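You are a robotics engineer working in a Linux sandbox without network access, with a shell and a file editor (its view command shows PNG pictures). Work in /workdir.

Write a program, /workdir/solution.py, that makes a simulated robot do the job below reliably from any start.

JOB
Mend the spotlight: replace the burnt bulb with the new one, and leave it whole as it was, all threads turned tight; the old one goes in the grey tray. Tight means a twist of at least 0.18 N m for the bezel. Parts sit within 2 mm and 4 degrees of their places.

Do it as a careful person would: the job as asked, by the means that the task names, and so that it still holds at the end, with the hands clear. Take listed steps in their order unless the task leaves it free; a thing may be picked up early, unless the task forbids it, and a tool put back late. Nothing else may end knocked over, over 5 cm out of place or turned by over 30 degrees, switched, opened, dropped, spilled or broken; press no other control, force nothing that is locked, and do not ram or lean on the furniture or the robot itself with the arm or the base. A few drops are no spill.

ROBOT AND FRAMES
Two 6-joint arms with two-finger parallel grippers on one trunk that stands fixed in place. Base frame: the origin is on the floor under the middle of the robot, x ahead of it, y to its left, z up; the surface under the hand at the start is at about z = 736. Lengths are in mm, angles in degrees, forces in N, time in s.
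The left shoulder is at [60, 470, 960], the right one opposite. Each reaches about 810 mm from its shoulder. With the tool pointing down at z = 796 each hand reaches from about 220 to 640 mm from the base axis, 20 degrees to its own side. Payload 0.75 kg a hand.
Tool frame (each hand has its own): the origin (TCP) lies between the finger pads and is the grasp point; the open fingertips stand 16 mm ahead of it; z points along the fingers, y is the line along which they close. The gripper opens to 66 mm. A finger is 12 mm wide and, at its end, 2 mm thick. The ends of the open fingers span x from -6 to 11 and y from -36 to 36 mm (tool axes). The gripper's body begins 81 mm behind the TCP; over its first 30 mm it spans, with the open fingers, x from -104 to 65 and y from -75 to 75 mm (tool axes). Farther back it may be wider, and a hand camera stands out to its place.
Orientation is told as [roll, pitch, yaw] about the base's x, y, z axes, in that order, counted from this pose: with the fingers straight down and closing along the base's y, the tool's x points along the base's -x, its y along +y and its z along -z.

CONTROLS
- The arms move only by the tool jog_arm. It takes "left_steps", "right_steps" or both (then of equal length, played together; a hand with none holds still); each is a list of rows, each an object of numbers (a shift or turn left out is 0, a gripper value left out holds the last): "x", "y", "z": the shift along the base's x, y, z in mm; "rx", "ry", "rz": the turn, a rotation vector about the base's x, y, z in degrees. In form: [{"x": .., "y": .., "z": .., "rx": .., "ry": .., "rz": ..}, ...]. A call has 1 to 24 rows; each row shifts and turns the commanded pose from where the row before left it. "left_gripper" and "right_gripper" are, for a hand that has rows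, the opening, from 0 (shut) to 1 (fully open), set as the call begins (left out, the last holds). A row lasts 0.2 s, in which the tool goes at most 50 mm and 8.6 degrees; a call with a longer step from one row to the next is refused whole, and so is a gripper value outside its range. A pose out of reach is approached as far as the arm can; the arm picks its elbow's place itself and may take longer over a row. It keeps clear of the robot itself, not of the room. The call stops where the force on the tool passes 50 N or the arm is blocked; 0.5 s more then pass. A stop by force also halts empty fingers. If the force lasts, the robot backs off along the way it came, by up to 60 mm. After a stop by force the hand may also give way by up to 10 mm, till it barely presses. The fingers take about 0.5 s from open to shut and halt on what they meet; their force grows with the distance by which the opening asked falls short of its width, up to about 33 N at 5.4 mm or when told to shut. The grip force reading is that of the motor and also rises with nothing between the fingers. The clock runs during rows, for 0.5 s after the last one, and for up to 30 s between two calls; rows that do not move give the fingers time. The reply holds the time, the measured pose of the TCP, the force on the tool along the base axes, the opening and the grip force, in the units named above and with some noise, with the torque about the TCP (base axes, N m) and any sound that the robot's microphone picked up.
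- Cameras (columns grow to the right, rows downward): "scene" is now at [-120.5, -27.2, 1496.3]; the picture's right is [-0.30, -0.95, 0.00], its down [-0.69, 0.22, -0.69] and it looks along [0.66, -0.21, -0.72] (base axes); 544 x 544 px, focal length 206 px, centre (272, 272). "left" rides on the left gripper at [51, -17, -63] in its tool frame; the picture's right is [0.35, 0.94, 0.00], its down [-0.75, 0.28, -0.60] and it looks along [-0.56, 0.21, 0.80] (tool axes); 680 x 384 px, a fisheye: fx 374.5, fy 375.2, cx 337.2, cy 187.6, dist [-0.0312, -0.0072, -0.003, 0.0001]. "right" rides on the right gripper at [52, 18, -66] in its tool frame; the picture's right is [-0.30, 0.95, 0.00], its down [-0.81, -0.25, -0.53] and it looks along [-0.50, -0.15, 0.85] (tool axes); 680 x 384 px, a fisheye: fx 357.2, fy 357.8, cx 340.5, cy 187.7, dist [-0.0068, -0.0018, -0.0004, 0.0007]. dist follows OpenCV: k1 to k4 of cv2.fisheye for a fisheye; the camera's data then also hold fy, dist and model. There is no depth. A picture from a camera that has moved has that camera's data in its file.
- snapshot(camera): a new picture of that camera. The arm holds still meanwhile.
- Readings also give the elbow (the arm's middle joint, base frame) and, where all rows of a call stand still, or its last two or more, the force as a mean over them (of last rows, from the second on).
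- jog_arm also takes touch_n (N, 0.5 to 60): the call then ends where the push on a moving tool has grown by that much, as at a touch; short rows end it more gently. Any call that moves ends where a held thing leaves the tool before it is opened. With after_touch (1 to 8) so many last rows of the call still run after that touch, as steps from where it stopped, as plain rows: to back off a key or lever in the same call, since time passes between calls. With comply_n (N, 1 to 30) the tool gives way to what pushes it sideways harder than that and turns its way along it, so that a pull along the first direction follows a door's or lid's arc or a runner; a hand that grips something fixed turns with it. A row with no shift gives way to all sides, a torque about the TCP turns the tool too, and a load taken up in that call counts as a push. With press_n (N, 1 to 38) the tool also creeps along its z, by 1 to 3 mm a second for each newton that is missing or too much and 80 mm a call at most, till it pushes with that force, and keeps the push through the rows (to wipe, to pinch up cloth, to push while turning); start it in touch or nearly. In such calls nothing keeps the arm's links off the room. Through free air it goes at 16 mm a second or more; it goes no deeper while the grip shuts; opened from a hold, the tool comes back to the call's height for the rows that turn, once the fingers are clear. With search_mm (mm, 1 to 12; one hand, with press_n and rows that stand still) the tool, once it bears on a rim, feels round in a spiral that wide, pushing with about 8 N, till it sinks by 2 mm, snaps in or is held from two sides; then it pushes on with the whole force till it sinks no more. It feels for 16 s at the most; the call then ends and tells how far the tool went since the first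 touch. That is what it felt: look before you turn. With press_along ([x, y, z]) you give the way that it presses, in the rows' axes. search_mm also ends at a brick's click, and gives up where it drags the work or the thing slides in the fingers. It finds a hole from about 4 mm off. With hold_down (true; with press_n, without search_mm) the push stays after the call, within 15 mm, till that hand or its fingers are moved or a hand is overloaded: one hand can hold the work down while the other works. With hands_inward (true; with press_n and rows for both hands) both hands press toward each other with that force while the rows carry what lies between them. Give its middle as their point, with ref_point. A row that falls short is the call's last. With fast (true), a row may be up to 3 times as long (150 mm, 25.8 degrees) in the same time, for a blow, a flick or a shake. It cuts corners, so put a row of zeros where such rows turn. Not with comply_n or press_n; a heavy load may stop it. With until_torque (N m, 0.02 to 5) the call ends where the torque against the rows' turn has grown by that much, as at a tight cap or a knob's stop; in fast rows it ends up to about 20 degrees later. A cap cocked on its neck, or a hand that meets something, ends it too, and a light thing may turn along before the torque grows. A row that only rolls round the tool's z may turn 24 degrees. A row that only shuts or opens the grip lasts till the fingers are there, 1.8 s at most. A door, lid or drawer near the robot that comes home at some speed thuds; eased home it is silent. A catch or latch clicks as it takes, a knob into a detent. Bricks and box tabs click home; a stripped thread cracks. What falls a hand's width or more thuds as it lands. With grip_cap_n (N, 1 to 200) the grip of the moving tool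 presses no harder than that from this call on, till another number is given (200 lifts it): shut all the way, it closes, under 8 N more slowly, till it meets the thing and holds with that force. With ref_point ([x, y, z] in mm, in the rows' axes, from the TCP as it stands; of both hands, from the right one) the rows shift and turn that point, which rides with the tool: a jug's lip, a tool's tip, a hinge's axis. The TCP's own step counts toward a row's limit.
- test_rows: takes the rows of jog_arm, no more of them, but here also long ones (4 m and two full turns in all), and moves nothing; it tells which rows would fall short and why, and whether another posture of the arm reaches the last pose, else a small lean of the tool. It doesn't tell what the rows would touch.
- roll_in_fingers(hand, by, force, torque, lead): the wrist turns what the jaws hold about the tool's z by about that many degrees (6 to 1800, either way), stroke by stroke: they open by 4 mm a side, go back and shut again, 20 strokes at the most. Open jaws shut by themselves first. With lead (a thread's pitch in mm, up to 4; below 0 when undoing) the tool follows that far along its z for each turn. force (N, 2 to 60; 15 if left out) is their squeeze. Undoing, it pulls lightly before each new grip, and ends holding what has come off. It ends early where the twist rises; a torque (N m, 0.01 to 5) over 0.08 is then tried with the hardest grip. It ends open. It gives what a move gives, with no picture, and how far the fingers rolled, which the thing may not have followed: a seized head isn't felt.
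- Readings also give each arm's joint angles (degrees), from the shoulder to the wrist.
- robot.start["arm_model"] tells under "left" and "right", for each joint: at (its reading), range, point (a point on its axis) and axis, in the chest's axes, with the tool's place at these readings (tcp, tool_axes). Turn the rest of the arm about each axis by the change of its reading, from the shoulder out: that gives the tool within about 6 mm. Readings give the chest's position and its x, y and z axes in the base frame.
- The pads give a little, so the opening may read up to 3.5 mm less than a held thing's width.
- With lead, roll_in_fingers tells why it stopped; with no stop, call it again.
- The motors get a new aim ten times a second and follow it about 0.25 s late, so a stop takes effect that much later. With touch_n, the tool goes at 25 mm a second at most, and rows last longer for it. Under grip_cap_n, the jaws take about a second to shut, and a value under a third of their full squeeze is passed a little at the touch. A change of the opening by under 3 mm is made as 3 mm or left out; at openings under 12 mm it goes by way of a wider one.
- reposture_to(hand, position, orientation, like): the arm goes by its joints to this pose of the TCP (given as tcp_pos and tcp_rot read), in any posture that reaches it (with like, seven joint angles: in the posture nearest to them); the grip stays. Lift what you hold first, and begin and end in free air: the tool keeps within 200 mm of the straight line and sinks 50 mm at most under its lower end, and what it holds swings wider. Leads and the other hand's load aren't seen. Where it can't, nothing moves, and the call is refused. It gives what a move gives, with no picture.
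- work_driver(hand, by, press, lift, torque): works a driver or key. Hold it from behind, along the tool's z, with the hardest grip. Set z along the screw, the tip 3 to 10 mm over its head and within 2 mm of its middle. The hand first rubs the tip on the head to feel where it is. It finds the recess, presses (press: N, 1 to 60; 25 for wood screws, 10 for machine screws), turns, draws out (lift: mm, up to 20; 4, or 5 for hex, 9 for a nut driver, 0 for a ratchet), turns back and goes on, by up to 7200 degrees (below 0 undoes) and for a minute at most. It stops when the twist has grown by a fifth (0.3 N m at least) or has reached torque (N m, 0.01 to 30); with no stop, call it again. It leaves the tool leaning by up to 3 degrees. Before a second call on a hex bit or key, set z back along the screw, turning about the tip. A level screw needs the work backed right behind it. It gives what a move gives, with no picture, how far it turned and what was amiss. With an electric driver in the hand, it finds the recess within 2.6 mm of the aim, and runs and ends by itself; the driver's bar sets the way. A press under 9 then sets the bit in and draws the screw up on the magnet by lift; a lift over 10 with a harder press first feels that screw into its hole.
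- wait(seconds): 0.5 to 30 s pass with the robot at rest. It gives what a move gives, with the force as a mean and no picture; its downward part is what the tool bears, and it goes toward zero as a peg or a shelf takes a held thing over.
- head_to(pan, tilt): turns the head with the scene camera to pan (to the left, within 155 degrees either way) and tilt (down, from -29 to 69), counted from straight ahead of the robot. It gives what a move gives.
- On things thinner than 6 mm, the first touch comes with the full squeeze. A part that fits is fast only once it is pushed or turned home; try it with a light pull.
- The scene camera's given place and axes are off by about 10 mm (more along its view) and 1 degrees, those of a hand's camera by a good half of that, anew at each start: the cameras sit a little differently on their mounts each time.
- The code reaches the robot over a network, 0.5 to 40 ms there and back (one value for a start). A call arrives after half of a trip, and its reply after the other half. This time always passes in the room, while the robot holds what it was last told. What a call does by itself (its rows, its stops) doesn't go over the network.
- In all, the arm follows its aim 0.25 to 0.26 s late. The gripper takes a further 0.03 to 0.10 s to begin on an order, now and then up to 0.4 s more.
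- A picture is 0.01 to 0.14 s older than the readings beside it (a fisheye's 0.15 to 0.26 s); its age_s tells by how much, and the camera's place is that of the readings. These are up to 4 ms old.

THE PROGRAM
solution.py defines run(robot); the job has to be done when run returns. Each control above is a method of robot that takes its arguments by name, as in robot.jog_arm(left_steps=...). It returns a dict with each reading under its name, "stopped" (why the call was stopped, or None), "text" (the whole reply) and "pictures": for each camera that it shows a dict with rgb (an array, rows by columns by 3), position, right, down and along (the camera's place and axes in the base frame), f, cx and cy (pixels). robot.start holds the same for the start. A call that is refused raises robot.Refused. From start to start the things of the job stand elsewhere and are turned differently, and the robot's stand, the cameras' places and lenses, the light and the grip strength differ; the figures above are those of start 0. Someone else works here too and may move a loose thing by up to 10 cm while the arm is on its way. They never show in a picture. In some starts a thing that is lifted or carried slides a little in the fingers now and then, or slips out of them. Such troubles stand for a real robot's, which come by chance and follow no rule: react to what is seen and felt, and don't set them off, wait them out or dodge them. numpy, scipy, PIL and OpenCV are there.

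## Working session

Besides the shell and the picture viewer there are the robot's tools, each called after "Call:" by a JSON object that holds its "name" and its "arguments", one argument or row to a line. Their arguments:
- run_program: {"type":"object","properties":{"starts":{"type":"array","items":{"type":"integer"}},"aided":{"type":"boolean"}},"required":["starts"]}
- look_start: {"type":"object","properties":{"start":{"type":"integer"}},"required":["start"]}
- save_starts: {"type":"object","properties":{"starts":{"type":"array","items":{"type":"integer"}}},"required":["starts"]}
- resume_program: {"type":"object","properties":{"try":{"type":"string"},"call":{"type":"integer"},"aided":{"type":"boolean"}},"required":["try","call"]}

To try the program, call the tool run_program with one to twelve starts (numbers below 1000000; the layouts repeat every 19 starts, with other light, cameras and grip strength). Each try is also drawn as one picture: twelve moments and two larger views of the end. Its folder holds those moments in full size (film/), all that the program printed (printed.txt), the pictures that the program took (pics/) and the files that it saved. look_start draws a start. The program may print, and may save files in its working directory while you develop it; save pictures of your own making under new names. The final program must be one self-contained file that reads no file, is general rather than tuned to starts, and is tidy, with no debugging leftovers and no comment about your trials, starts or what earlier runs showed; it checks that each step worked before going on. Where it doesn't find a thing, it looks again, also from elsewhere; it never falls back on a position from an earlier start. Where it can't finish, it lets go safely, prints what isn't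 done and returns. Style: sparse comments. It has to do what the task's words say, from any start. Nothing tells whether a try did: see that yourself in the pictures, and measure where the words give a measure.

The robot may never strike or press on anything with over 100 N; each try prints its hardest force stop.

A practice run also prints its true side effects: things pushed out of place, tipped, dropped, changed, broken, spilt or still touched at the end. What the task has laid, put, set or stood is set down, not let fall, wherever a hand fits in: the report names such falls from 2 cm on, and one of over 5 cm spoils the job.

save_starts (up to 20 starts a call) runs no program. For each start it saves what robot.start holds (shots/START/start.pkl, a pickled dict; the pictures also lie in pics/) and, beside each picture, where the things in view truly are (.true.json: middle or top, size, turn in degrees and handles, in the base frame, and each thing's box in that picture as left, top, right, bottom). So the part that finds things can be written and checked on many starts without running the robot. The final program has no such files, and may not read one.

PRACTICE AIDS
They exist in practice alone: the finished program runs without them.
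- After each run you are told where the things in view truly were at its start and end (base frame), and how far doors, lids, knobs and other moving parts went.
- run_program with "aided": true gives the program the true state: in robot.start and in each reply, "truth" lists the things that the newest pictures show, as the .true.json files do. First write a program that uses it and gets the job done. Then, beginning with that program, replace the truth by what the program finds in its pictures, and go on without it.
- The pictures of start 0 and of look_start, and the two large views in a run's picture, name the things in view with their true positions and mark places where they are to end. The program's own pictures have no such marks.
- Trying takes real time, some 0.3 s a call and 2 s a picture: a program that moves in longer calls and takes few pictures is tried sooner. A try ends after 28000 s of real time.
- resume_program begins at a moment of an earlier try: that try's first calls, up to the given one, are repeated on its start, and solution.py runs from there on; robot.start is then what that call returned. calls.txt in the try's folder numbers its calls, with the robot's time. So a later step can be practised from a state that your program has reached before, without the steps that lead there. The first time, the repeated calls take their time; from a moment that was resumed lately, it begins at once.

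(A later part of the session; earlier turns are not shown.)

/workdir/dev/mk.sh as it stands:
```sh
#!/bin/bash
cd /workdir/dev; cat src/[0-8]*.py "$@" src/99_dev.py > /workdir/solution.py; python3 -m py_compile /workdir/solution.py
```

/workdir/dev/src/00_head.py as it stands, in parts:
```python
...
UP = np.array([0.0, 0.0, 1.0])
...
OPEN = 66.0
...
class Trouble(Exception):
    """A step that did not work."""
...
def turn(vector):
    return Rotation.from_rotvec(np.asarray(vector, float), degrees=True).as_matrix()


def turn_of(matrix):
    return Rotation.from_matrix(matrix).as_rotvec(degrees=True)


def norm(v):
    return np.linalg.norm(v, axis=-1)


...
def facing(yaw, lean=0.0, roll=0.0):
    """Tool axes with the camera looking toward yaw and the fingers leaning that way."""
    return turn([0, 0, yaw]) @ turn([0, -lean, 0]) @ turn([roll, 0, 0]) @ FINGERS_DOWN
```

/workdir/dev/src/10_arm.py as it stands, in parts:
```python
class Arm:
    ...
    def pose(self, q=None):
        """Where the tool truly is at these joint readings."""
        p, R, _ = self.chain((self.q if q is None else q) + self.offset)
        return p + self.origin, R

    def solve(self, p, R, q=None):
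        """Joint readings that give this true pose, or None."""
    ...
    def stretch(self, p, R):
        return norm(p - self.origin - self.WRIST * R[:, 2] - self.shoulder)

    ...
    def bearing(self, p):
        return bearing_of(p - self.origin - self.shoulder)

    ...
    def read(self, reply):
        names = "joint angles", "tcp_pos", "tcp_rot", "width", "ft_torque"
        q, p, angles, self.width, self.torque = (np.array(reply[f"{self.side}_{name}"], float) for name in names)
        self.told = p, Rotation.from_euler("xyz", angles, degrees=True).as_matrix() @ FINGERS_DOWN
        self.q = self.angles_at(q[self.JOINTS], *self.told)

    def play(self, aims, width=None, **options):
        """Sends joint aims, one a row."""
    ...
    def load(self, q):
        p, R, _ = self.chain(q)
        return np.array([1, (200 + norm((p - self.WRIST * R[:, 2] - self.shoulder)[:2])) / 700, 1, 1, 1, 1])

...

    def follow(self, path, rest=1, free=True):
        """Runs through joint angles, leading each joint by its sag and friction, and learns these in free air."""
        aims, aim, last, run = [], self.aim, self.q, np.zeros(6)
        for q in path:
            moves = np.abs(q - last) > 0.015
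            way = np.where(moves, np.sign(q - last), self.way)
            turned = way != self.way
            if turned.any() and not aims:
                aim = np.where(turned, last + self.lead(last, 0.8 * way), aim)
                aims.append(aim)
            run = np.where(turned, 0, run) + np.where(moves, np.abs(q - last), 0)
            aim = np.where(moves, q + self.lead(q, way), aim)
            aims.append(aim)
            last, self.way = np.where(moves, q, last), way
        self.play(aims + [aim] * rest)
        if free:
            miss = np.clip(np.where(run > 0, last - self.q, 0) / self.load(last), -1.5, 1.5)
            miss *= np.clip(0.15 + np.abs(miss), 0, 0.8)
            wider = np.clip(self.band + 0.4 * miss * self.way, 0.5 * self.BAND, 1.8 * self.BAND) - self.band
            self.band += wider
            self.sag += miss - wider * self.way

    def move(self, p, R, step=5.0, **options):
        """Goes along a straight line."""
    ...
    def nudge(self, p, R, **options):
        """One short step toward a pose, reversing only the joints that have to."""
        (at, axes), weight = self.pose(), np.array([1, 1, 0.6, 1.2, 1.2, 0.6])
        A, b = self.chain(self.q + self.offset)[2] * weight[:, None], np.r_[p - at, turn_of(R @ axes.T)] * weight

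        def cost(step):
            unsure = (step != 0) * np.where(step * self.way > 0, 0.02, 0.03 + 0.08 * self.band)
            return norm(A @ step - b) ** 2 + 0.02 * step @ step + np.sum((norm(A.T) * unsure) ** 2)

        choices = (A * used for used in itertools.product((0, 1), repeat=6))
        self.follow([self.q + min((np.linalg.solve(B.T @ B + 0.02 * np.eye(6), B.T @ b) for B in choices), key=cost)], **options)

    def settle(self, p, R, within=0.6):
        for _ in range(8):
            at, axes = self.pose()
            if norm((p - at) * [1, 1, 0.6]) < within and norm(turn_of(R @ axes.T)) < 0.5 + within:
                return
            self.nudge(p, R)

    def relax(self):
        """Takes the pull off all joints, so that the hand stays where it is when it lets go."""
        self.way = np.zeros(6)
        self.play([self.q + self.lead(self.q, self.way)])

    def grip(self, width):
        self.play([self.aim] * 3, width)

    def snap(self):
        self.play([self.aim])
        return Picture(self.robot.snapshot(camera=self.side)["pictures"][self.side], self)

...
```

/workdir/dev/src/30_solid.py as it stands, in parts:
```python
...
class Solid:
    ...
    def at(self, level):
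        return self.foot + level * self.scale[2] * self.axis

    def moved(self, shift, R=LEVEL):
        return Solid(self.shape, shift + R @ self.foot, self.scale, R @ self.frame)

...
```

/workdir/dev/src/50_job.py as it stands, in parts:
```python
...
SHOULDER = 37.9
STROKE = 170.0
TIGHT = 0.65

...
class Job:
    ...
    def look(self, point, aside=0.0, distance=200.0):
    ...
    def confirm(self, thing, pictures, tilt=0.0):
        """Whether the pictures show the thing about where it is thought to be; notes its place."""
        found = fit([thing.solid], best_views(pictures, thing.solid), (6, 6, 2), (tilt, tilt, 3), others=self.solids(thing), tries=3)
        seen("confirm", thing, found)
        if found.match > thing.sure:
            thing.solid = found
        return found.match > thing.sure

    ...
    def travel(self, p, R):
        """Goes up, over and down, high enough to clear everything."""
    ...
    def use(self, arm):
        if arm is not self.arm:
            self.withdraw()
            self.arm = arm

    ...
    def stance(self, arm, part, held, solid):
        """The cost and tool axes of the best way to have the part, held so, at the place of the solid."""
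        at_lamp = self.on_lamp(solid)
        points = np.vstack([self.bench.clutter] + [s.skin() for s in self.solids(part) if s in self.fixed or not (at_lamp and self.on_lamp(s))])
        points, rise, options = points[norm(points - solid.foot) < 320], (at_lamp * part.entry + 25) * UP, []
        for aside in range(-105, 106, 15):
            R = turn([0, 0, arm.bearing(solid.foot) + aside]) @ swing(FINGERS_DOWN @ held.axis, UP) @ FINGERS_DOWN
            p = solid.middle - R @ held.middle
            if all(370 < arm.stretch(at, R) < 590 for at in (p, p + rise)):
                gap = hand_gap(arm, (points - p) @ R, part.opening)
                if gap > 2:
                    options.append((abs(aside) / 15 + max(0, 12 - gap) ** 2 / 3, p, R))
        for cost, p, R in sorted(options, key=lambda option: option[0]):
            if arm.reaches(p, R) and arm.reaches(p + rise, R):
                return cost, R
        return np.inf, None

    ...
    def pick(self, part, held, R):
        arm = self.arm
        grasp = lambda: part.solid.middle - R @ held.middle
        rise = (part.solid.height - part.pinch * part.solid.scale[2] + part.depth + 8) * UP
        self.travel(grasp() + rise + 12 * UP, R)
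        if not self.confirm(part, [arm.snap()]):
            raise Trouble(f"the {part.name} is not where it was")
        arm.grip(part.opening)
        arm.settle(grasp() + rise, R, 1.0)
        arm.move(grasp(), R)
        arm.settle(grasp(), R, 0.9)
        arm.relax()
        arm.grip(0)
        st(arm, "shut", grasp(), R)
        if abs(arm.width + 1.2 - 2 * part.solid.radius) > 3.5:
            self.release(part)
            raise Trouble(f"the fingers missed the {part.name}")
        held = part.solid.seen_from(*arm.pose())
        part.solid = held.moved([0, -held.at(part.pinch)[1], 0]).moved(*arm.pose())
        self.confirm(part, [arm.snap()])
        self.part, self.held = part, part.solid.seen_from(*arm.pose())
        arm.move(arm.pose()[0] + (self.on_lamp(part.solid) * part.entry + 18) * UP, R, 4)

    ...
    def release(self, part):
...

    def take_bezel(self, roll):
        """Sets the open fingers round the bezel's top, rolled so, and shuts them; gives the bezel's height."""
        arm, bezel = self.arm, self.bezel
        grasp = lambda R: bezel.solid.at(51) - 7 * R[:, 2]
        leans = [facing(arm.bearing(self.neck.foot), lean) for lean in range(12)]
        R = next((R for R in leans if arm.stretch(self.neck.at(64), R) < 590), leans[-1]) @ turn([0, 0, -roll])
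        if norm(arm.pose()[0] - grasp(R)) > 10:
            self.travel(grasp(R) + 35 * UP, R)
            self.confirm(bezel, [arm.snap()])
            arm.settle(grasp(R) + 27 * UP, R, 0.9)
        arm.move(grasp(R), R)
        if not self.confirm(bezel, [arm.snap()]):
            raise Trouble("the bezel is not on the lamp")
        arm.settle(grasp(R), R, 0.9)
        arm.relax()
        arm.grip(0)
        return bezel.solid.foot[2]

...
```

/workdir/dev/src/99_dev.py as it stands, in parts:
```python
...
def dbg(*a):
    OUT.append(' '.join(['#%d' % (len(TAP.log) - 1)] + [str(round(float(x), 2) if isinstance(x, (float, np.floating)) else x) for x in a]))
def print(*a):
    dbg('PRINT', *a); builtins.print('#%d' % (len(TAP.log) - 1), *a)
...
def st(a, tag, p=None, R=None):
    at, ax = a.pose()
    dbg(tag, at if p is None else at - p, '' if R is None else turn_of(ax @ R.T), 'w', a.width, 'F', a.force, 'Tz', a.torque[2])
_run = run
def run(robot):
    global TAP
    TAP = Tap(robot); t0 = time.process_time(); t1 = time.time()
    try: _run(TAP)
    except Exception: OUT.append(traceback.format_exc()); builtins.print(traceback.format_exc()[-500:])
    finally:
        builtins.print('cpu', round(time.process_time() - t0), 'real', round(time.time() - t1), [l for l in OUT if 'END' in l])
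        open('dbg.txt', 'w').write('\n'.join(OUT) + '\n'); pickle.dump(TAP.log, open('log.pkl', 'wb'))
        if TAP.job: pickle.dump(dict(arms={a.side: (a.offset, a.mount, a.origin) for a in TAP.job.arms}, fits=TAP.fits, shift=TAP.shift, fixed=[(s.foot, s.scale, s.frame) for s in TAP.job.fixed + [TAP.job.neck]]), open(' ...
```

```bash
cd /workdir/dev; cat ../runs/018_start13/dbg.txt; cat > calls.py <<'E'
import sys,pickle,numpy as np
np.set_printoptions(precision=1, suppress=True, linewidth=200)
log=pickle.load(open(f'/workdir/runs/{sys.argv[1]}/log.pkl','rb'))
for i in range(int(sys.argv[2]),min(len(log),int(sys.argv[3])+1)):
    n,kw,r=log[i]; h='left' if 'left_steps' in kw or kw.get('camera')=='left' or kw.get('hand')=='left' else 'right'; S=kw.get(h+'_steps',[])
    print(i,n[:4],h[0],len(S),np.array([sum(s[k] for s in S) for k in('x','y','z','rz')]) if S else '',round(66*kw[h+'_gripper']) if h+'_gripper' in kw else '','|',*[r.get(h+'_'+k,'') for k in('tcp_pos','tcp_rot','width','ft_force')],r.get(h+'_ft_torque',[''])[-1],r['stopped'] or '',[(t['name'],t['centre'],t['tilt']) for t in r.get('truth') or [] if t['name'] in sys.argv[4:]] or '')
E
python3 calls.py 018_start13 84 98 bezel "lamp body"
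```

```text
#7 spot [0.3 0.1]
#42 fingers [ 3.2  7.8 -4.1 -0.1  0.   0.1] 0.86 0.3
#42 calib [ 0.   0.7 -0.3 -2.4  0.6 -0.2  3.1  8.6 -4.2  0.1  0.1  0.3] sd [0.1 0.1 0.  0.  0.2 0.1 0.3 0.2] 2221 1887.0 0.31
#42 bezel right [481.1 -53.7 765.2] [0.9 0.9 0.9] 0.84
#79 fingers [ 0.4  1.1 -1.9  0.1 -0.1 -0.3] 0.85 0.5
#79 calib [-0.  -0.1  0.3  1.4 -1.1  3.4  0.8  0.9 -1.3 -0.1 -0.6 -0.4] sd [0.1 0.1 0.  0.1 0.2 0.1 0.2 0.2] 1946 1612.0 0.3
#79 bezel left [476.1 -50.8 765.8] [0.9 0.9 0.9] 0.83
#79 search scrap tray [ 463.5 -178.6  729.5] d [ -17.8 -124.9    0.2] tilt 0.0 m 0.71 err [-0.6  0.1 -1. ] tt 0 old
#79 search new bulb [496.8  68.3 728.5] d [ 15.6 122.  -37.9] tilt 0.0 m 0.71 err [ 1.6 -0.  -0.6] tt 0 
#83 confirm bezel [481.5 -54.  765. ] d [ 0.3 -0.3 -0.1] tilt 0.0 m 0.84 err [ 0.3 -0.3 -0.1] tt 0 
#94 confirm bezel [481.7 -54.1 765.1] d [ 0.2 -0.1  0.1] tilt 0.0 m 0.82 err [ 0.5 -0.4 -0.1] tt 0 
Traceback (most recent call last):
  File "solution.py", line 1303, in run
    try: _run(TAP)
         ~~~~^^^^^
  File "solution.py", line 1251, in run
    job.unscrew()
    ~~~~~~~~~~~^^
  File "solution.py", line 1196, in unscrew
    st(self.arm, "undone")
    ~~^^^^^^^^^^^^^^^^^^^^
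  File "solution.py", line 1298, in st
    dbg(tag, at if p is None else at - p, '' if R is None else turn_of(ax @ R.T), 'w', a.width, 'F', a.force, 'Tz', a.torque[2])
                                                                                                     ^^^^^^^
AttributeError: 'Arm' object has no attribute 'force'

84 jog_ r 3 [ 4.3 -1.2 -4.9  0.1]  | [477.0, -46.1, 854.9] [3.1, 2.2, -40.6] 65.9 [-22.6, -21.2, 0.1] -0.01  [('bezel', [478.0, -47.0, 797.0], 0), ('lamp body', [478.0, -47.0, 758.0], 0)]
85 jog_ r 3 [ 0.5 -1.3 -3.7 -0.4]  | [479.2, -46.2, 851.0] [3.3, 1.9, -40.8] 65.9 [-24.3, -22.5, -1.0] 0.02  [('bezel', [478.0, -47.0, 797.0], 0), ('lamp body', [478.0, -47.0, 758.0], 0)]
86 jog_ r 3 [-1.2  1.2  4.7  0.5]  | [478.0, -46.9, 851.6] [3.0, 2.2, -40.8] 65.9 [-19.0, -18.4, -1.4] -0.02  [('bezel', [478.0, -47.0, 797.0], 0), ('lamp body', [478.0, -47.0, 758.0], 0)]
87 jog_ r 2 [-0.6  0.   0.3  0.1]  | [477.9, -45.4, 856.0] [3.1, 2.4, -40.4] 65.9 [-25.1, -23.7, -0.9] -0.08  [('bezel', [478.0, -47.0, 797.0], 0), ('lamp body', [478.0, -47.0, 758.0], 0)]
88 jog_ r 3 [-0.4 -2.2 -4.3 -0.4]  | [476.9, -47.3, 849.3] [2.5, 2.5, -40.6] 65.9 [10.7, 10.5, 3.7] 0.02  [('bezel', [478.0, -47.0, 797.0], 0), ('lamp body', [478.0, -47.0, 758.0], 0)]
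89 jog_ r 3 [-0.9  2.5  4.2  0.2]  | [477.9, -46.7, 854.4] [2.7, 1.9, -40.6] 65.9 [-10.2, -9.4, 0.3] 0.04  [('bezel', [478.0, -47.0, 797.0], 0), ('lamp body', [478.0, -47.0, 758.0], 0)]
90 jog_ r 3 [-1.2  0.1 -2.7 -0.1]  | [477.1, -46.3, 850.3] [2.7, 2.2, -40.7] 65.9 [4.6, 4.3, 2.0] 0.0  [('bezel', [478.0, -47.0, 797.0], 0), ('lamp body', [478.0, -47.0, 758.0], 0)]
91 jog_ r 3 [ 0.8 -0.3  3.2  0. ]  | [476.6, -46.8, 851.4] [2.5, 2.2, -40.6] 65.9 [-4.8, -4.5, -0.9] -0.03  [('bezel', [478.0, -47.0, 797.0], 0), ('lamp body', [478.0, -47.0, 758.0], 0)]
92 jog_ r 8 [  1.4  -2.7 -33.4  -0.4]  | [478.2, -46.4, 828.6] [2.9, 1.9, -40.9] 65.9 [4.0, 3.8, 5.0] 0.03  [('bezel', [478.0, -47.0, 797.0], 0), ('lamp body', [478.0, -47.0, 758.0], 0)]
93 jog_ r 1 [0. 0. 0. 0.]  | [478.2, -46.4, 828.4] [2.9, 1.9, -40.9] 65.9 [3.5, 4.0, 5.6] 0.04  [('bezel', [478.0, -47.0, 797.0], 0), ('lamp body', [478.0, -47.0, 758.0], 0)]
94 snap r 0   |       [('bezel', [478.0, -47.0, 797.0], 0), ('lamp body', [478.0, -47.0, 758.0], 0)]
95 jog_ r 3 [-0.5  0.3 -0.9  0.3]  | [477.7, -46.8, 824.8] [2.8, 1.9, -40.9] 65.9 [6.5, 5.9, 4.4] 0.01  [('bezel', [478.0, -47.0, 797.0], 0), ('lamp body', [478.0, -47.0, 758.0], 0)]
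96 jog_ r 1 [ 1.8  3.1 13.  -0. ]  | [477.4, -47.2, 822.9] [2.8, 1.9, -40.9] 65.9 [-13.1, -12.7, -2.8] -0.02  [('bezel', [478.0, -47.0, 797.0], 0), ('lamp body', [478.0, -47.0, 758.0], 0)]
97 jog_ r 3 [0. 0. 0. 0.] 0 | [477.3, -47.3, 823.2] [2.8, 1.9, -40.9] 50.8 [-8.3, -8.2, 0.0] 0.0  [('bezel', [478.0, -47.0, 797.0], 0), ('lamp body', [478.0, -47.0, 758.0], 0)]
98 jog_ r 23 [ -0.2   0.1   0.  169.3]  | [475.5, -46.2, 825.3] [-2.3, -2.9, 128.9] 50.5 [10.4, 11.0, 2.1] -0.02  [('bezel', [477.0, -47.0, 801.0], 2), ('lamp body', [478.0, -47.0, 760.0], 2)]
```

```bash
cd /workdir/dev; cat > ed.py <<'E'
def edit(f,*pairs):
    s=open('/workdir/dev/src/'+f).read()
    for a,b in zip(pairs[::2],pairs[1::2]):
        if isinstance(a,tuple):
            i=s.index(a[0]); j=s.index(a[1],i) if a[1] else len(s); s=s[:i]+b+s[j:]
        else:
            assert s.count(a)==1,(s.count(a),a); s=s.replace(a,b)
    open('/workdir/dev/src/'+f,'w').write(s)
E
python3 - <<'E'
from ed import edit
edit('10_arm.py',"def follow(self, path, rest=1, free=True):","def follow(self, path, rest=1, free=True, **options):","self.play(aims + [aim] * rest)","self.play(aims + [aim] * rest, **options)",
"np.array([1, 1, 0.6, 1.2, 1.2, 0.6])","np.array([1, 1, 0.4, 0.9, 0.9, 0.5])",
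"if norm((p - at) * [1, 1, 0.6]) < within and norm(turn_of(R @ axes.T)) < 0.5 + within:","if norm((p - at)[:2]) < within and abs(p[2] - at[2]) < 2.5 * within and norm(turn_of(R @ axes.T)) < 0.6 + within:")
edit('99_dev.py',"'F', a.force, ","")
edit('50_job.py',"STROKE = 170.0\n","# Ways to screw: the tool's lean and half of the stroke that goes with it.\nSTROKES = [(0, 85), (6, 65), (10, 55), (15, 50), (22, 45)]\n",
"options.append((abs(aside) / 15 + max(0, 12 - gap) ** 2 / 3, p, R))","options.append((abs(aside) / 15 + max(0, 12 - gap) ** 2 / 3 + max(0, arm.stretch(p, R) - 545) / 8, p, R))",
"arm.settle(grasp() + rise, R, 1.0)","arm.settle(grasp() + rise, R, 1.4)",
("    def take_bezel","def run(robot)"),'''    def take_bezel(self, sense):
        """Grips the bezel for a stroke; gives the joint angles along that stroke, two degrees apart."""
        arm, bezel, out = self.arm, self.bezel, self.arm.bearing(self.neck.foot)
        lean, half = next((way for way in STROKES if arm.stretch(self.neck.at(62), facing(out + way[1], way[0])) < 574), STROKES[-1])
        R = facing(out - sense * half, lean)
        grasp = lambda: bezel.solid.at(51) - 7 * R[:, 2]
        if norm(arm.pose()[0] - grasp()) > 15:
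            self.travel(grasp() + 35 * UP, R)
            self.confirm(bezel, [arm.snap()])
            arm.settle(grasp() + 29 * UP, R, 1.4)
            arm.move(grasp(), R)
        else:
            arm.follow(self.arc(bezel.solid.at(51), grasp(), R, UP, sense * np.linspace(2 * half, 0, 23)[1:]))
        if not self.confirm(bezel, [arm.snap()]):
            raise Trouble("the bezel is not on the lamp")
        arm.settle(grasp(), R, 1.2)
        arm.relax()
        arm.grip(0)
        p, R = arm.pose()
        st(arm, "gripped", grasp(), facing(out - sense * half, lean))
        return self.arc(p + 7 * R[:, 2], p - (3 if sense < 0 else lean / 8) * UP, R, UP if lean else -R[:, 2], sense * np.arange(2, 2 * half + 1, 2))

    def arc(self, centre, p, R, axis, angles):
        path = [self.arm.q]
        for Q in turn(np.outer(angles, axis)):
            path.append(self.arm.solve(centre + Q @ (p - centre), Q @ R, path[-1]))
            if path[-1] is None:
                raise Trouble("the bezel is out of reach")
        return path[1:]

    def unscrew(self):
        arm, turned, heights = self.arm, [0], []
        while turned[-1] < 2600:
            stroke = self.take_bezel(1)
            heights.append(self.bezel.solid.foot[2] - self.neck.foot[2])
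            arm.follow(stroke[1::2], free=False)
            st(self.arm, "undone")
            arm.relax()
            arm.grip(OPEN)
            if turned[-1] >= 300 and heights[-1] > 3.5 and heights[-1] - np.interp(turned[-1] - 300, turned, heights) < 0.6:
                break
            turned.append(turned[-1] + 2 * len(stroke))
        else:
            raise Trouble("the bezel does not come loose")
        self.release(self.bezel)
        self.confirm(self.bezel, [self.arm.snap()])
        shift = self.bezel.solid.foot - self.neck.at(self.bezel.seat)
        dbg("heights", np.array(heights), shift)
        self.neck = self.neck.moved(shift)
        for thing in (self.reflector, self.old):
            thing.solid = thing.solid.moved(shift)

    def tighten(self, stroke):
        """Plays a clockwise stroke; gives whether the bezel came tight."""
        arm = self.arm
        twist = lambda: -arm.torque @ arm.told[1][:, 2]
        while True:
            stroke = [q for q in stroke if arm.hand * (arm.q[5] - q[5]) > 1]
            if len(stroke) < 4:
                return False
            try:
                arm.follow(stroke[:22], free=False, until_torque=0.45)
                dbg("run", arm.q[5], twist())
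                if twist() < 0.3:
                    stroke = stroke[22:]
                    continue
            except Stopped as e:
                dbg("stop", arm.q[5], twist(), e)
                arm.relax()
            for _ in range(12):
                arm.play([arm.aim - [0, 0, 0, 0, 0, 1.2 * arm.hand]])
                dbg("step", arm.q[5], twist())
                if twist() > TIGHT:
                    return True
            stroke = stroke[5:]

    def screw(self):
        self.use(self.arms[0])
        arm, turned = self.arm, 0
        while turned < 2200:
            stroke = self.take_bezel(-1)
            turned += 2 * len(stroke)
            tight = self.tighten(stroke)
            arm.relax()
            arm.grip(OPEN)
            if tight:
                self.release(self.bezel)
                self.confirm(self.bezel, [arm.snap(), self.look(self.bezel.solid.middle, 30, 160)], 3)
                dbg("END bezel level", self.bezel.solid.foot - self.neck.foot, self.bezel.solid.tilt)
                return
        raise Trouble("the bezel does not come tight")


''')
E
./mk.sh
```

```text
(no output)
```

Call:
{"name": "run_program", "arguments": {
  "starts": [0,13,4],
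  "aided": true
}}

```text
start 0: the program ran to its end; ended at 305 s after 157 calls; force stops 0; side effects: sl bezel is still touched; picture: runs/019_start0/film.png
truly, at the start (base frame, mm): new bulb middle [372.0, 52.0, 750.0], turned -159.0 degrees; reflector middle [479.0, 91.0, 813.0], turned -76.0 degrees; lens middle [479.0, 91.0, 834.0], turned -76.0 degrees; bezel middle [479.0, 91.0, 811.0], turned -76.0 degrees; grey tray top [508.0, -63.0, 740.0], turned -92.0 degrees; lamp body middle [479.0, 91.0, 766.0], turned -76.0 degrees; red plug middle [332.0, 324.0, 743.0], turned -76.0 degrees; black plug middle [292.0, 319.0, 743.0], turned -76.0 degrees; white plug middle [368.0, 345.0, 743.0], turned -76.0 degrees; yellow plug middle [406.0, 361.0, 743.0], turned -76.0 degrees; blue plug middle [447.0, 359.0, 743.0], turned -76.0 degrees; lamp leaflet middle [642.0, 138.0, 860.0], turned -80.0 degrees; terminal block middle [415.0, -238.0, 754.0], turned -76.0 degrees; scrap tray middle [508.0, -63.0, 748.0], turned -92.0 degrees; terminal block middle [440.0, -277.0, 754.0], turned -58.0 degrees; terminal block middle [539.0, -192.0, 754.0], turned -98.0 degrees
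truly, at the end (base frame, mm): new bulb middle [372.0, 52.0, 750.0], turned -159.0 degrees; reflector middle [500.0, 95.0, 818.0], turned -78.0 degrees; lens middle [507.0, 97.0, 837.0], turned -77.0 degrees; bezel middle [500.0, 96.0, 823.0], turned 109.0 degrees; grey tray top [508.0, -63.0, 740.0], turned -92.0 degrees; lamp body middle [483.0, 92.0, 774.0], turned -76.0 degrees; lamp leaflet middle [642.0, 138.0, 860.0], turned -80.0 degrees; scrap tray middle [508.0, -63.0, 748.0], turned -92.0 degrees; blue plug middle [447.0, 359.0, 743.0], turned -76.0 degrees; red plug middle [332.0, 324.0, 743.0], turned -76.0 degrees; terminal block middle [539.0, -192.0, 754.0], turned -98.0 degrees; white plug middle [368.0, 345.0, 743.0], turned -76.0 degrees; yellow plug middle [406.0, 361.0, 743.0], turned -76.0 degrees; terminal block middle [411.0, -342.0, 754.0], turned -54.0 degrees; terminal block middle [410.0, -424.0, 754.0], turned -38.0 degrees; black plug middle [292.0, 319.0, 743.0], turned -76.0 degrees
.py", line 1203, in unscrew
    arm.follow(stroke[1::2], free=False)
    ~~~~~~~~~~^^^^^^^^^^^^^^^^^^^^^^^^^^
  File "solution.py", line 200, in follow
    self.play(aims + [aim] * rest, **options)
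    ~~~~~~~~~^^^^^^^^^^^^^^^^^^^^^^^^^^^^^^^^
  File "solution.py", line 177, in play
    raise Stopped(f"the {self.side} arm stopped: {reply['stopped']}")
<run_path>.Stopped: the left arm stopped: stopped in row 17 (left hand): the held thing left the tool; the commanded pose is now the measured one

cpu 22 real 288 []

start 13: the program ran to its end; ended at 693 s after 421 calls; force stops 0; side effects: none; picture: runs/019_start13/film.png
truly, at the start (base frame, mm): new bulb middle [492.0, 75.0, 743.0], turned 101.0 degrees; reflector middle [478.0, -47.0, 799.0], turned -81.0 degrees; lens middle [478.0, -47.0, 817.0], turned -81.0 degrees; bezel middle [478.0, -47.0, 797.0], turned -81.0 degrees; grey tray top [461.0, -172.0, 736.0], turned -64.0 degrees; scrap tray middle [461.0, -172.0, 745.0], turned -64.0 degrees; terminal block middle [489.0, -343.0, 748.0], turned -119.0 degrees; terminal block middle [388.0, -369.0, 748.0], turned -81.0 degrees; terminal block middle [462.0, -406.0, 748.0], turned -87.0 degrees; terminal block middle [395.0, -416.0, 748.0], turned -81.0 degrees; lamp body middle [478.0, -47.0, 758.0], turned -81.0 degrees; terminal block middle [509.0, -437.0, 748.0], turned -62.0 degrees; terminal block middle [430.0, -472.0, 748.0], turned -86.0 degrees; black plug middle [311.0, 196.0, 739.0], turned -81.0 degrees; red plug middle [351.0, 197.0, 739.0], turned -81.0 degrees; terminal block middle [620.0, -427.0, 748.0], turned -119.0 degrees
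truly, at the end (base frame, mm): new bulb middle [478.0, -48.0, 781.0], turned 122.0 degrees; reflector middle [355.0, 63.0, 747.0], turned -60.0 degrees; lens middle [355.0, 64.0, 764.0], turned -62.0 degrees; bezel middle [368.0, -30.0, 761.0], turned -11.0 degrees; burnt bulb middle [465.0, -170.0, 748.0], turned -89.0 degrees; grey tray top [461.0, -172.0, 736.0], turned -64.0 degrees; red plug middle [351.0, 197.0, 739.0], turned -81.0 degrees; black plug middle [311.0, 196.0, 739.0], turned -81.0 degrees; lamp body middle [477.0, -48.0, 758.0], turned -81.0 degrees; white plug middle [388.0, 215.0, 739.0], turned -81.0 degrees; yellow plug middle [427.0, 229.0, 739.0], turned -81.0 degrees; blue plug middle [468.0, 223.0, 739.0], turned -81.0 degrees; scrap tray middle [461.0, -172.0, 745.0], turned -64.0 degrees; lamp leaflet middle [683.0, 3.0, 863.0], turned -84.0 degrees; terminal block middle [489.0, -343.0, 748.0], turned -119.0 degrees; terminal block middle [388.0, -369.0, 748.0], turned -81.0 degrees
, line 1001, in travel
    return arm.follow(joint_path(corners))
           ~~~~~~~~~~^^^^^^^^^^^^^^^^^^^^^
  File "solution.py", line 200, in follow
    self.play(aims + [aim] * rest, **options)
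    ~~~~~~~~~^^^^^^^^^^^^^^^^^^^^^^^^^^^^^^^^
  File "solution.py", line 177, in play
    raise Stopped(f"the {self.side} arm stopped: {reply['stopped']}")
<run_path>.Stopped: the right arm stopped: stopped in row 5 (right hand): the held thing left the tool; the commanded pose is now the measured one

cpu 32 real 594 []

start 4: the program ran to its end; ended at 869 s after 499 calls; force stops 0; side effects: none; picture: runs/019_start4/film.png
truly, at the start (base frame, mm): new bulb middle [318.0, -128.0, 757.0], turned -94.0 degrees; reflector middle [460.0, -106.0, 816.0], turned -101.0 degrees; lens middle [460.0, -106.0, 834.0], turned -101.0 degrees; bezel middle [460.0, -106.0, 815.0], turned 127.0 degrees; grey tray top [339.0, -221.0, 748.0], turned -107.0 degrees; black plug middle [385.0, 179.0, 752.0], turned -101.0 degrees; red plug middle [424.0, 167.0, 752.0], turned -101.0 degrees; white plug middle [465.0, 171.0, 752.0], turned -101.0 degrees; lamp body middle [460.0, -106.0, 772.0], turned -101.0 degrees; yellow plug middle [506.0, 171.0, 752.0], turned -101.0 degrees; scrap tray middle [339.0, -221.0, 757.0], turned -107.0 degrees; terminal block middle [282.0, -375.0, 764.0], turned -102.0 degrees; blue plug middle [543.0, 151.0, 752.0], turned -101.0 degrees; terminal block middle [315.0, -430.0, 764.0], turned -73.0 degrees; terminal block middle [388.0, -442.0, 764.0], turned -88.0 degrees; terminal block middle [232.0, -401.0, 764.0], turned -138.0 degrees
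truly, at the end (base frame, mm): new bulb middle [460.0, -105.0, 796.0], turned -44.0 degrees; reflector middle [460.0, -105.0, 816.0], turned -118.0 degrees; lens middle [460.0, -105.0, 834.0], turned -115.0 degrees; bezel middle [460.0, -106.0, 814.0], turned 14.0 degrees; burnt bulb middle [335.0, -218.0, 761.0], turned -102.0 degrees; grey tray top [339.0, -221.0, 748.0], turned -107.0 degrees; terminal block middle [282.0, -375.0, 764.0], turned -102.0 degrees; terminal block middle [315.0, -430.0, 764.0], turned -73.0 degrees; terminal block middle [232.0, -401.0, 764.0], turned -138.0 degrees; terminal block middle [388.0, -442.0, 764.0], turned -88.0 degrees; terminal block middle [212.0, -467.0, 764.0], turned -70.0 degrees; terminal block middle [300.0, -508.0, 764.0], turned -79.0 degrees; scrap tray middle [339.0, -221.0, 757.0], turned -107.0 degrees; terminal block middle [430.0, -487.0, 764.0], turned -104.0 degrees; terminal block middle [220.0, -538.0, 764.0], turned -116.0 degrees; terminal block middle [328.0, -553.0, 764.0], turned -100.0 degrees
cpu 35 real 767 ['#494 END bezel level [-0.6 -0.4  0.2] 0.2']
```

```bash
cd /workdir/dev && wc -l src/* && cat src/00_head.py src/10_arm.py
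```

```text
   69 src/00_head.py
  188 src/10_arm.py
  188 src/20_cam.py
  191 src/30_solid.py
   13 src/35_shapes.py
  115 src/40_bench.py
  509 src/50_job.py
   48 src/99_dev.py
 1321 total
"""Mends the spotlight: opens it, swaps the bulb and closes it again."""
import functools
import itertools

import cv2
import numpy as np
from scipy import ndimage, sparse
from scipy.spatial.transform import Rotation

UP = np.array([0.0, 0.0, 1.0])
LEVEL = np.eye(3)
FINGERS_DOWN = np.diag([-1.0, 1.0, -1.0])
OPEN = 66.0
TIP = 15.4
TABLE_ABOUT = 736.0
GLARE = np.log(258)


class Trouble(Exception):
    """A step that did not work."""


class Stopped(Trouble):
    """A move that the robot cut short."""


def turn(vector):
    return Rotation.from_rotvec(np.asarray(vector, float), degrees=True).as_matrix()


def turn_of(matrix):
    return Rotation.from_matrix(matrix).as_rotvec(degrees=True)


def norm(v):
    return np.linalg.norm(v, axis=-1)


def unit(v):
    return v / (norm(v)[..., None] + 1e-12)


def angle(a, b):
    return np.degrees(np.arctan2(norm(np.cross(a, b)), np.sum(a * b, -1)))


def swing(a, b):
    """The shortest turn from direction a to direction b."""
    axis = np.cross(a, b)
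    return turn(angle(a, b) * unit(axis if norm(axis) > 1e-9 else np.cross(a, [0.6, 0.8, 0.0])))


def wrap(degrees):
    return (degrees + 180) % 360 - 180


def heading(degrees):
    a = np.radians(degrees)
    return np.stack([np.cos(a), np.sin(a), 0 * a], -1)


def bearing_of(v):
    return np.degrees(np.arctan2(v[1], v[0]))


def facing(yaw, lean=0.0, roll=0.0):
    """Tool axes with the camera looking toward yaw and the fingers leaning that way."""
    return turn([0, 0, yaw]) @ turn([0, -lean, 0]) @ turn([roll, 0, 0]) @ FINGERS_DOWN



class Arm:
    """One arm, steered joint by joint so that the sag and friction of each can be allowed for."""

    JOINTS = [0, 1, 3, 4, 5, 6]
    BAND = np.array([0.1, 1.25, 0.33, 0.15, 0.18, 0.2])
    WRIST = 200.0

    def __init__(self, robot, side):
        self.robot, self.side = robot, side
        model = robot.start["arm_model"][side]
        chest = np.array(robot.start["chest position"])
        self.zero = np.array(model["at"])[self.JOINTS]
        self.limits = np.array(model["range"])[self.JOINTS]
        self.points = np.array(model["point"])[self.JOINTS] + chest
        self.axes = unit(np.array(model["axis"])[self.JOINTS])
        self.tool = np.array(model["tcp"]) + chest, turn(turn_of(np.array(model["tool_axes"]).T))
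        self.shoulder = self.points[1]
        self.hand = np.sign(self.shoulder[1])
        self.offset, self.origin = np.zeros(6), np.zeros(3)
        self.band, self.sag, self.way = self.BAND.copy(), np.array([0, -1.2, 0, 0, 0, 0.0]), np.zeros(6)
        self.read(robot.start)
        self.aim = self.q.copy()
        place, axes = Picture(robot.start["pictures"][side]).told
        self.mount = self.given_mount = (place - self.told[0]) @ self.told[1], self.told[1].T @ axes

    def chain(self, q):
        """TCP, tool axes and Jacobian (per degree) at these joint angles."""
        R, t, axes, points = LEVEL, np.zeros(3), [], []
        for axis, point, change in zip(self.axes, self.points, np.radians(q - self.zero)):
            axes.append(R @ axis)
            points.append(R @ point + t)
            Q = cv2.Rodrigues(axis * change)[0]
            t, R = t + R @ (point - Q @ point), R @ Q
        p, axes = R @ self.tool[0] + t, np.array(axes)
        return p, R @ self.tool[1], np.vstack([np.radians(np.cross(axes, p - points)).T, axes.T])

    def pose(self, q=None):
        """Where the tool truly is at these joint readings."""
        p, R, _ = self.chain((self.q if q is None else q) + self.offset)
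        return p + self.origin, R

    def solve(self, p, R, q=None):
        """Joint readings that give this true pose, or None."""
        if q is None:
            q = [-self.hand * self.bearing(p), 40, 65, 0, 70, self.hand * wrap(bearing_of(-R[:, 0]) - self.bearing(p))]
        q = np.array(q)
        for _ in range(40):
            at, axes, J = self.chain(q + self.offset)
            error = np.r_[p - self.origin - at, turn_of(R @ axes.T)]
            if np.abs(error).max() < 0.005:
                inside = (q > self.limits[:, 0] + 3) & (q < self.limits[:, 1] - 3)
                return q if inside.all() else None
            step = np.linalg.solve(J.T @ J + 1e-4 * np.eye(6), J.T @ error)
            q += step * min(1, 15 / np.abs(step).max())
            q[2] = max(q[2], 26.0)
        return None

    def stretch(self, p, R):
        return norm(p - self.origin - self.WRIST * R[:, 2] - self.shoulder)

    def reaches(self, p, R):
        q = self.solve(p, R) if 370 < self.stretch(p, R) < 590 else None
        return q is not None and q[4] > 20 and abs(q[3]) < 80 and abs(q[5]) < 160

    def bearing(self, p):
        return bearing_of(p - self.origin - self.shoulder)

    def within_reach(self, p, R):
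        """The point moved toward or away from the shoulder till the arm reaches it."""
        for _ in range(200):
            stretch = self.stretch(p, R)
            if 380 < stretch < 588:
                break
            p = p + 2 * np.sign(480 - stretch) * heading(self.bearing(p - self.WRIST * R[:, 2]))
        return p

    def angles_at(self, q, p, R):
        """Sharpens the coarsely read joint angles by a finely read pose."""
        at, axes, J = self.chain(q)
        return q + np.linalg.lstsq(np.vstack([J, np.eye(6)]), np.r_[p - at, turn_of(R @ axes.T), np.zeros(6)], rcond=None)[0]

    def read(self, reply):
        names = "joint angles", "tcp_pos", "tcp_rot", "width", "ft_torque"
        q, p, angles, self.width, self.torque = (np.array(reply[f"{self.side}_{name}"], float) for name in names)
        self.told = p, Rotation.from_euler("xyz", angles, degrees=True).as_matrix() @ FINGERS_DOWN
        self.q = self.angles_at(q[self.JOINTS], *self.told)

    def play(self, aims, width=None, **options):
        """Sends joint aims, one a row."""
        rows, last, (p0, R0, _) = [], self.aim, self.chain(self.aim)
        for aim in aims:
            p, R, _ = self.chain(aim)
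            for part in np.linspace(last, aim, 2 + int(max(norm(p - p0) / 45, norm(turn_of(R @ R0.T)) / 8.1)))[1:]:
                p, R, _ = self.chain(part)
                rows.append((part, dict(zip(("x", "y", "z", "rx", "ry", "rz"), np.r_[p - p0, turn_of(R @ R0.T)].tolist()))))
                last, p0, R0 = part, p, R
        if width is not None:
            options[self.side + "_gripper"] = float(np.clip(width / OPEN, 0, 1))
        for first in range(0, len(rows), 24):
            parts, steps = zip(*rows[first:first + 24])
            reply = self.robot.jog_arm(**{self.side + "_steps": list(steps)}, **options)
            self.read(reply)
            self.aim = parts[-1]
            if reply["stopped"]:
                self.aim, self.way = self.q.copy(), np.zeros(6)
                raise Stopped(f"the {self.side} arm stopped: {reply['stopped']}")

    def load(self, q):
        p, R, _ = self.chain(q)
        return np.array([1, (200 + norm((p - self.WRIST * R[:, 2] - self.shoulder)[:2])) / 700, 1, 1, 1, 1])

    def lead(self, q, way):
        return (self.sag + way * self.band) * self.load(q)

    def follow(self, path, rest=1, free=True, **options):
        """Runs through joint angles, leading each joint by its sag and friction, and learns these in free air."""
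        aims, aim, last, run = [], self.aim, self.q, np.zeros(6)
        for q in path:
            moves = np.abs(q - last) > 0.015
            way = np.where(moves, np.sign(q - last), self.way)
            turned = way != self.way
            if turned.any() and not aims:
                aim = np.where(turned, last + self.lead(last, 0.8 * way), aim)
                aims.append(aim)
            run = np.where(turned, 0, run) + np.where(moves, np.abs(q - last), 0)
            aim = np.where(moves, q + self.lead(q, way), aim)
            aims.append(aim)
            last, self.way = np.where(moves, q, last), way
        self.play(aims + [aim] * rest, **options)
        if free:
            miss = np.clip(np.where(run > 0, last - self.q, 0) / self.load(last), -1.5, 1.5)
            miss *= np.clip(0.15 + np.abs(miss), 0, 0.8)
            wider = np.clip(self.band + 0.4 * miss * self.way, 0.5 * self.BAND, 1.8 * self.BAND) - self.band
            self.band += wider
            self.sag += miss - wider * self.way

    def move(self, p, R, step=5.0, **options):
        """Goes along a straight line."""
        p0, R0 = self.pose()
        rotation, path = turn_of(R @ R0.T), [self.q]
        for part in np.linspace(0, 1, 2 + int(max(norm(p - p0) / step, norm(rotation) / 7)))[1:]:
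            path.append(self.solve(p0 + part * (p - p0), turn(part * rotation) @ R0, path[-1]))
            if path[-1] is None:
                raise Trouble(f"the {self.side} arm does not reach")
        self.follow(path[1:], **options)

    def nudge(self, p, R, **options):
        """One short step toward a pose, reversing only the joints that have to."""
        (at, axes), weight = self.pose(), np.array([1, 1, 0.4, 0.9, 0.9, 0.5])
        A, b = self.chain(self.q + self.offset)[2] * weight[:, None], np.r_[p - at, turn_of(R @ axes.T)] * weight

        def cost(step):
            unsure = (step != 0) * np.where(step * self.way > 0, 0.02, 0.03 + 0.08 * self.band)
            return norm(A @ step - b) ** 2 + 0.02 * step @ step + np.sum((norm(A.T) * unsure) ** 2)

        choices = (A * used for used in itertools.product((0, 1), repeat=6))
        self.follow([self.q + min((np.linalg.solve(B.T @ B + 0.02 * np.eye(6), B.T @ b) for B in choices), key=cost)], **options)

    def settle(self, p, R, within=0.6):
        for _ in range(8):
            at, axes = self.pose()
            if norm((p - at)[:2]) < within and abs(p[2] - at[2]) < 2.5 * within and norm(turn_of(R @ axes.T)) < 0.6 + within:
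                return
            self.nudge(p, R)

    def relax(self):
        """Takes the pull off all joints, so that the hand stays where it is when it lets go."""
        self.way = np.zeros(6)
        self.play([self.q + self.lead(self.q, self.way)])

    def grip(self, width):
        self.play([self.aim] * 3, width)

    def snap(self):
        self.play([self.aim])
        return Picture(self.robot.snapshot(camera=self.side)["pictures"][self.side], self)

    def reposture(self, q):
        """Goes to joint angles in a way that leaves the robot's commanded pose exactly known."""
        p, R, _ = self.chain(q)
        angles = Rotation.from_matrix(R @ FINGERS_DOWN).as_euler("xyz", degrees=True)
        self.read(self.robot.reposture_to(hand=self.side, position=p.tolist(), orientation=angles.tolist(), like=np.insert(q, 2, 0).tolist()))
        self.aim, self.way = q.copy(), np.zeros(6)

    def park(self):
        self.reposture(self.solve(np.array([300, 380 * self.hand, 1050]), facing(-20 * self.hand)))
```

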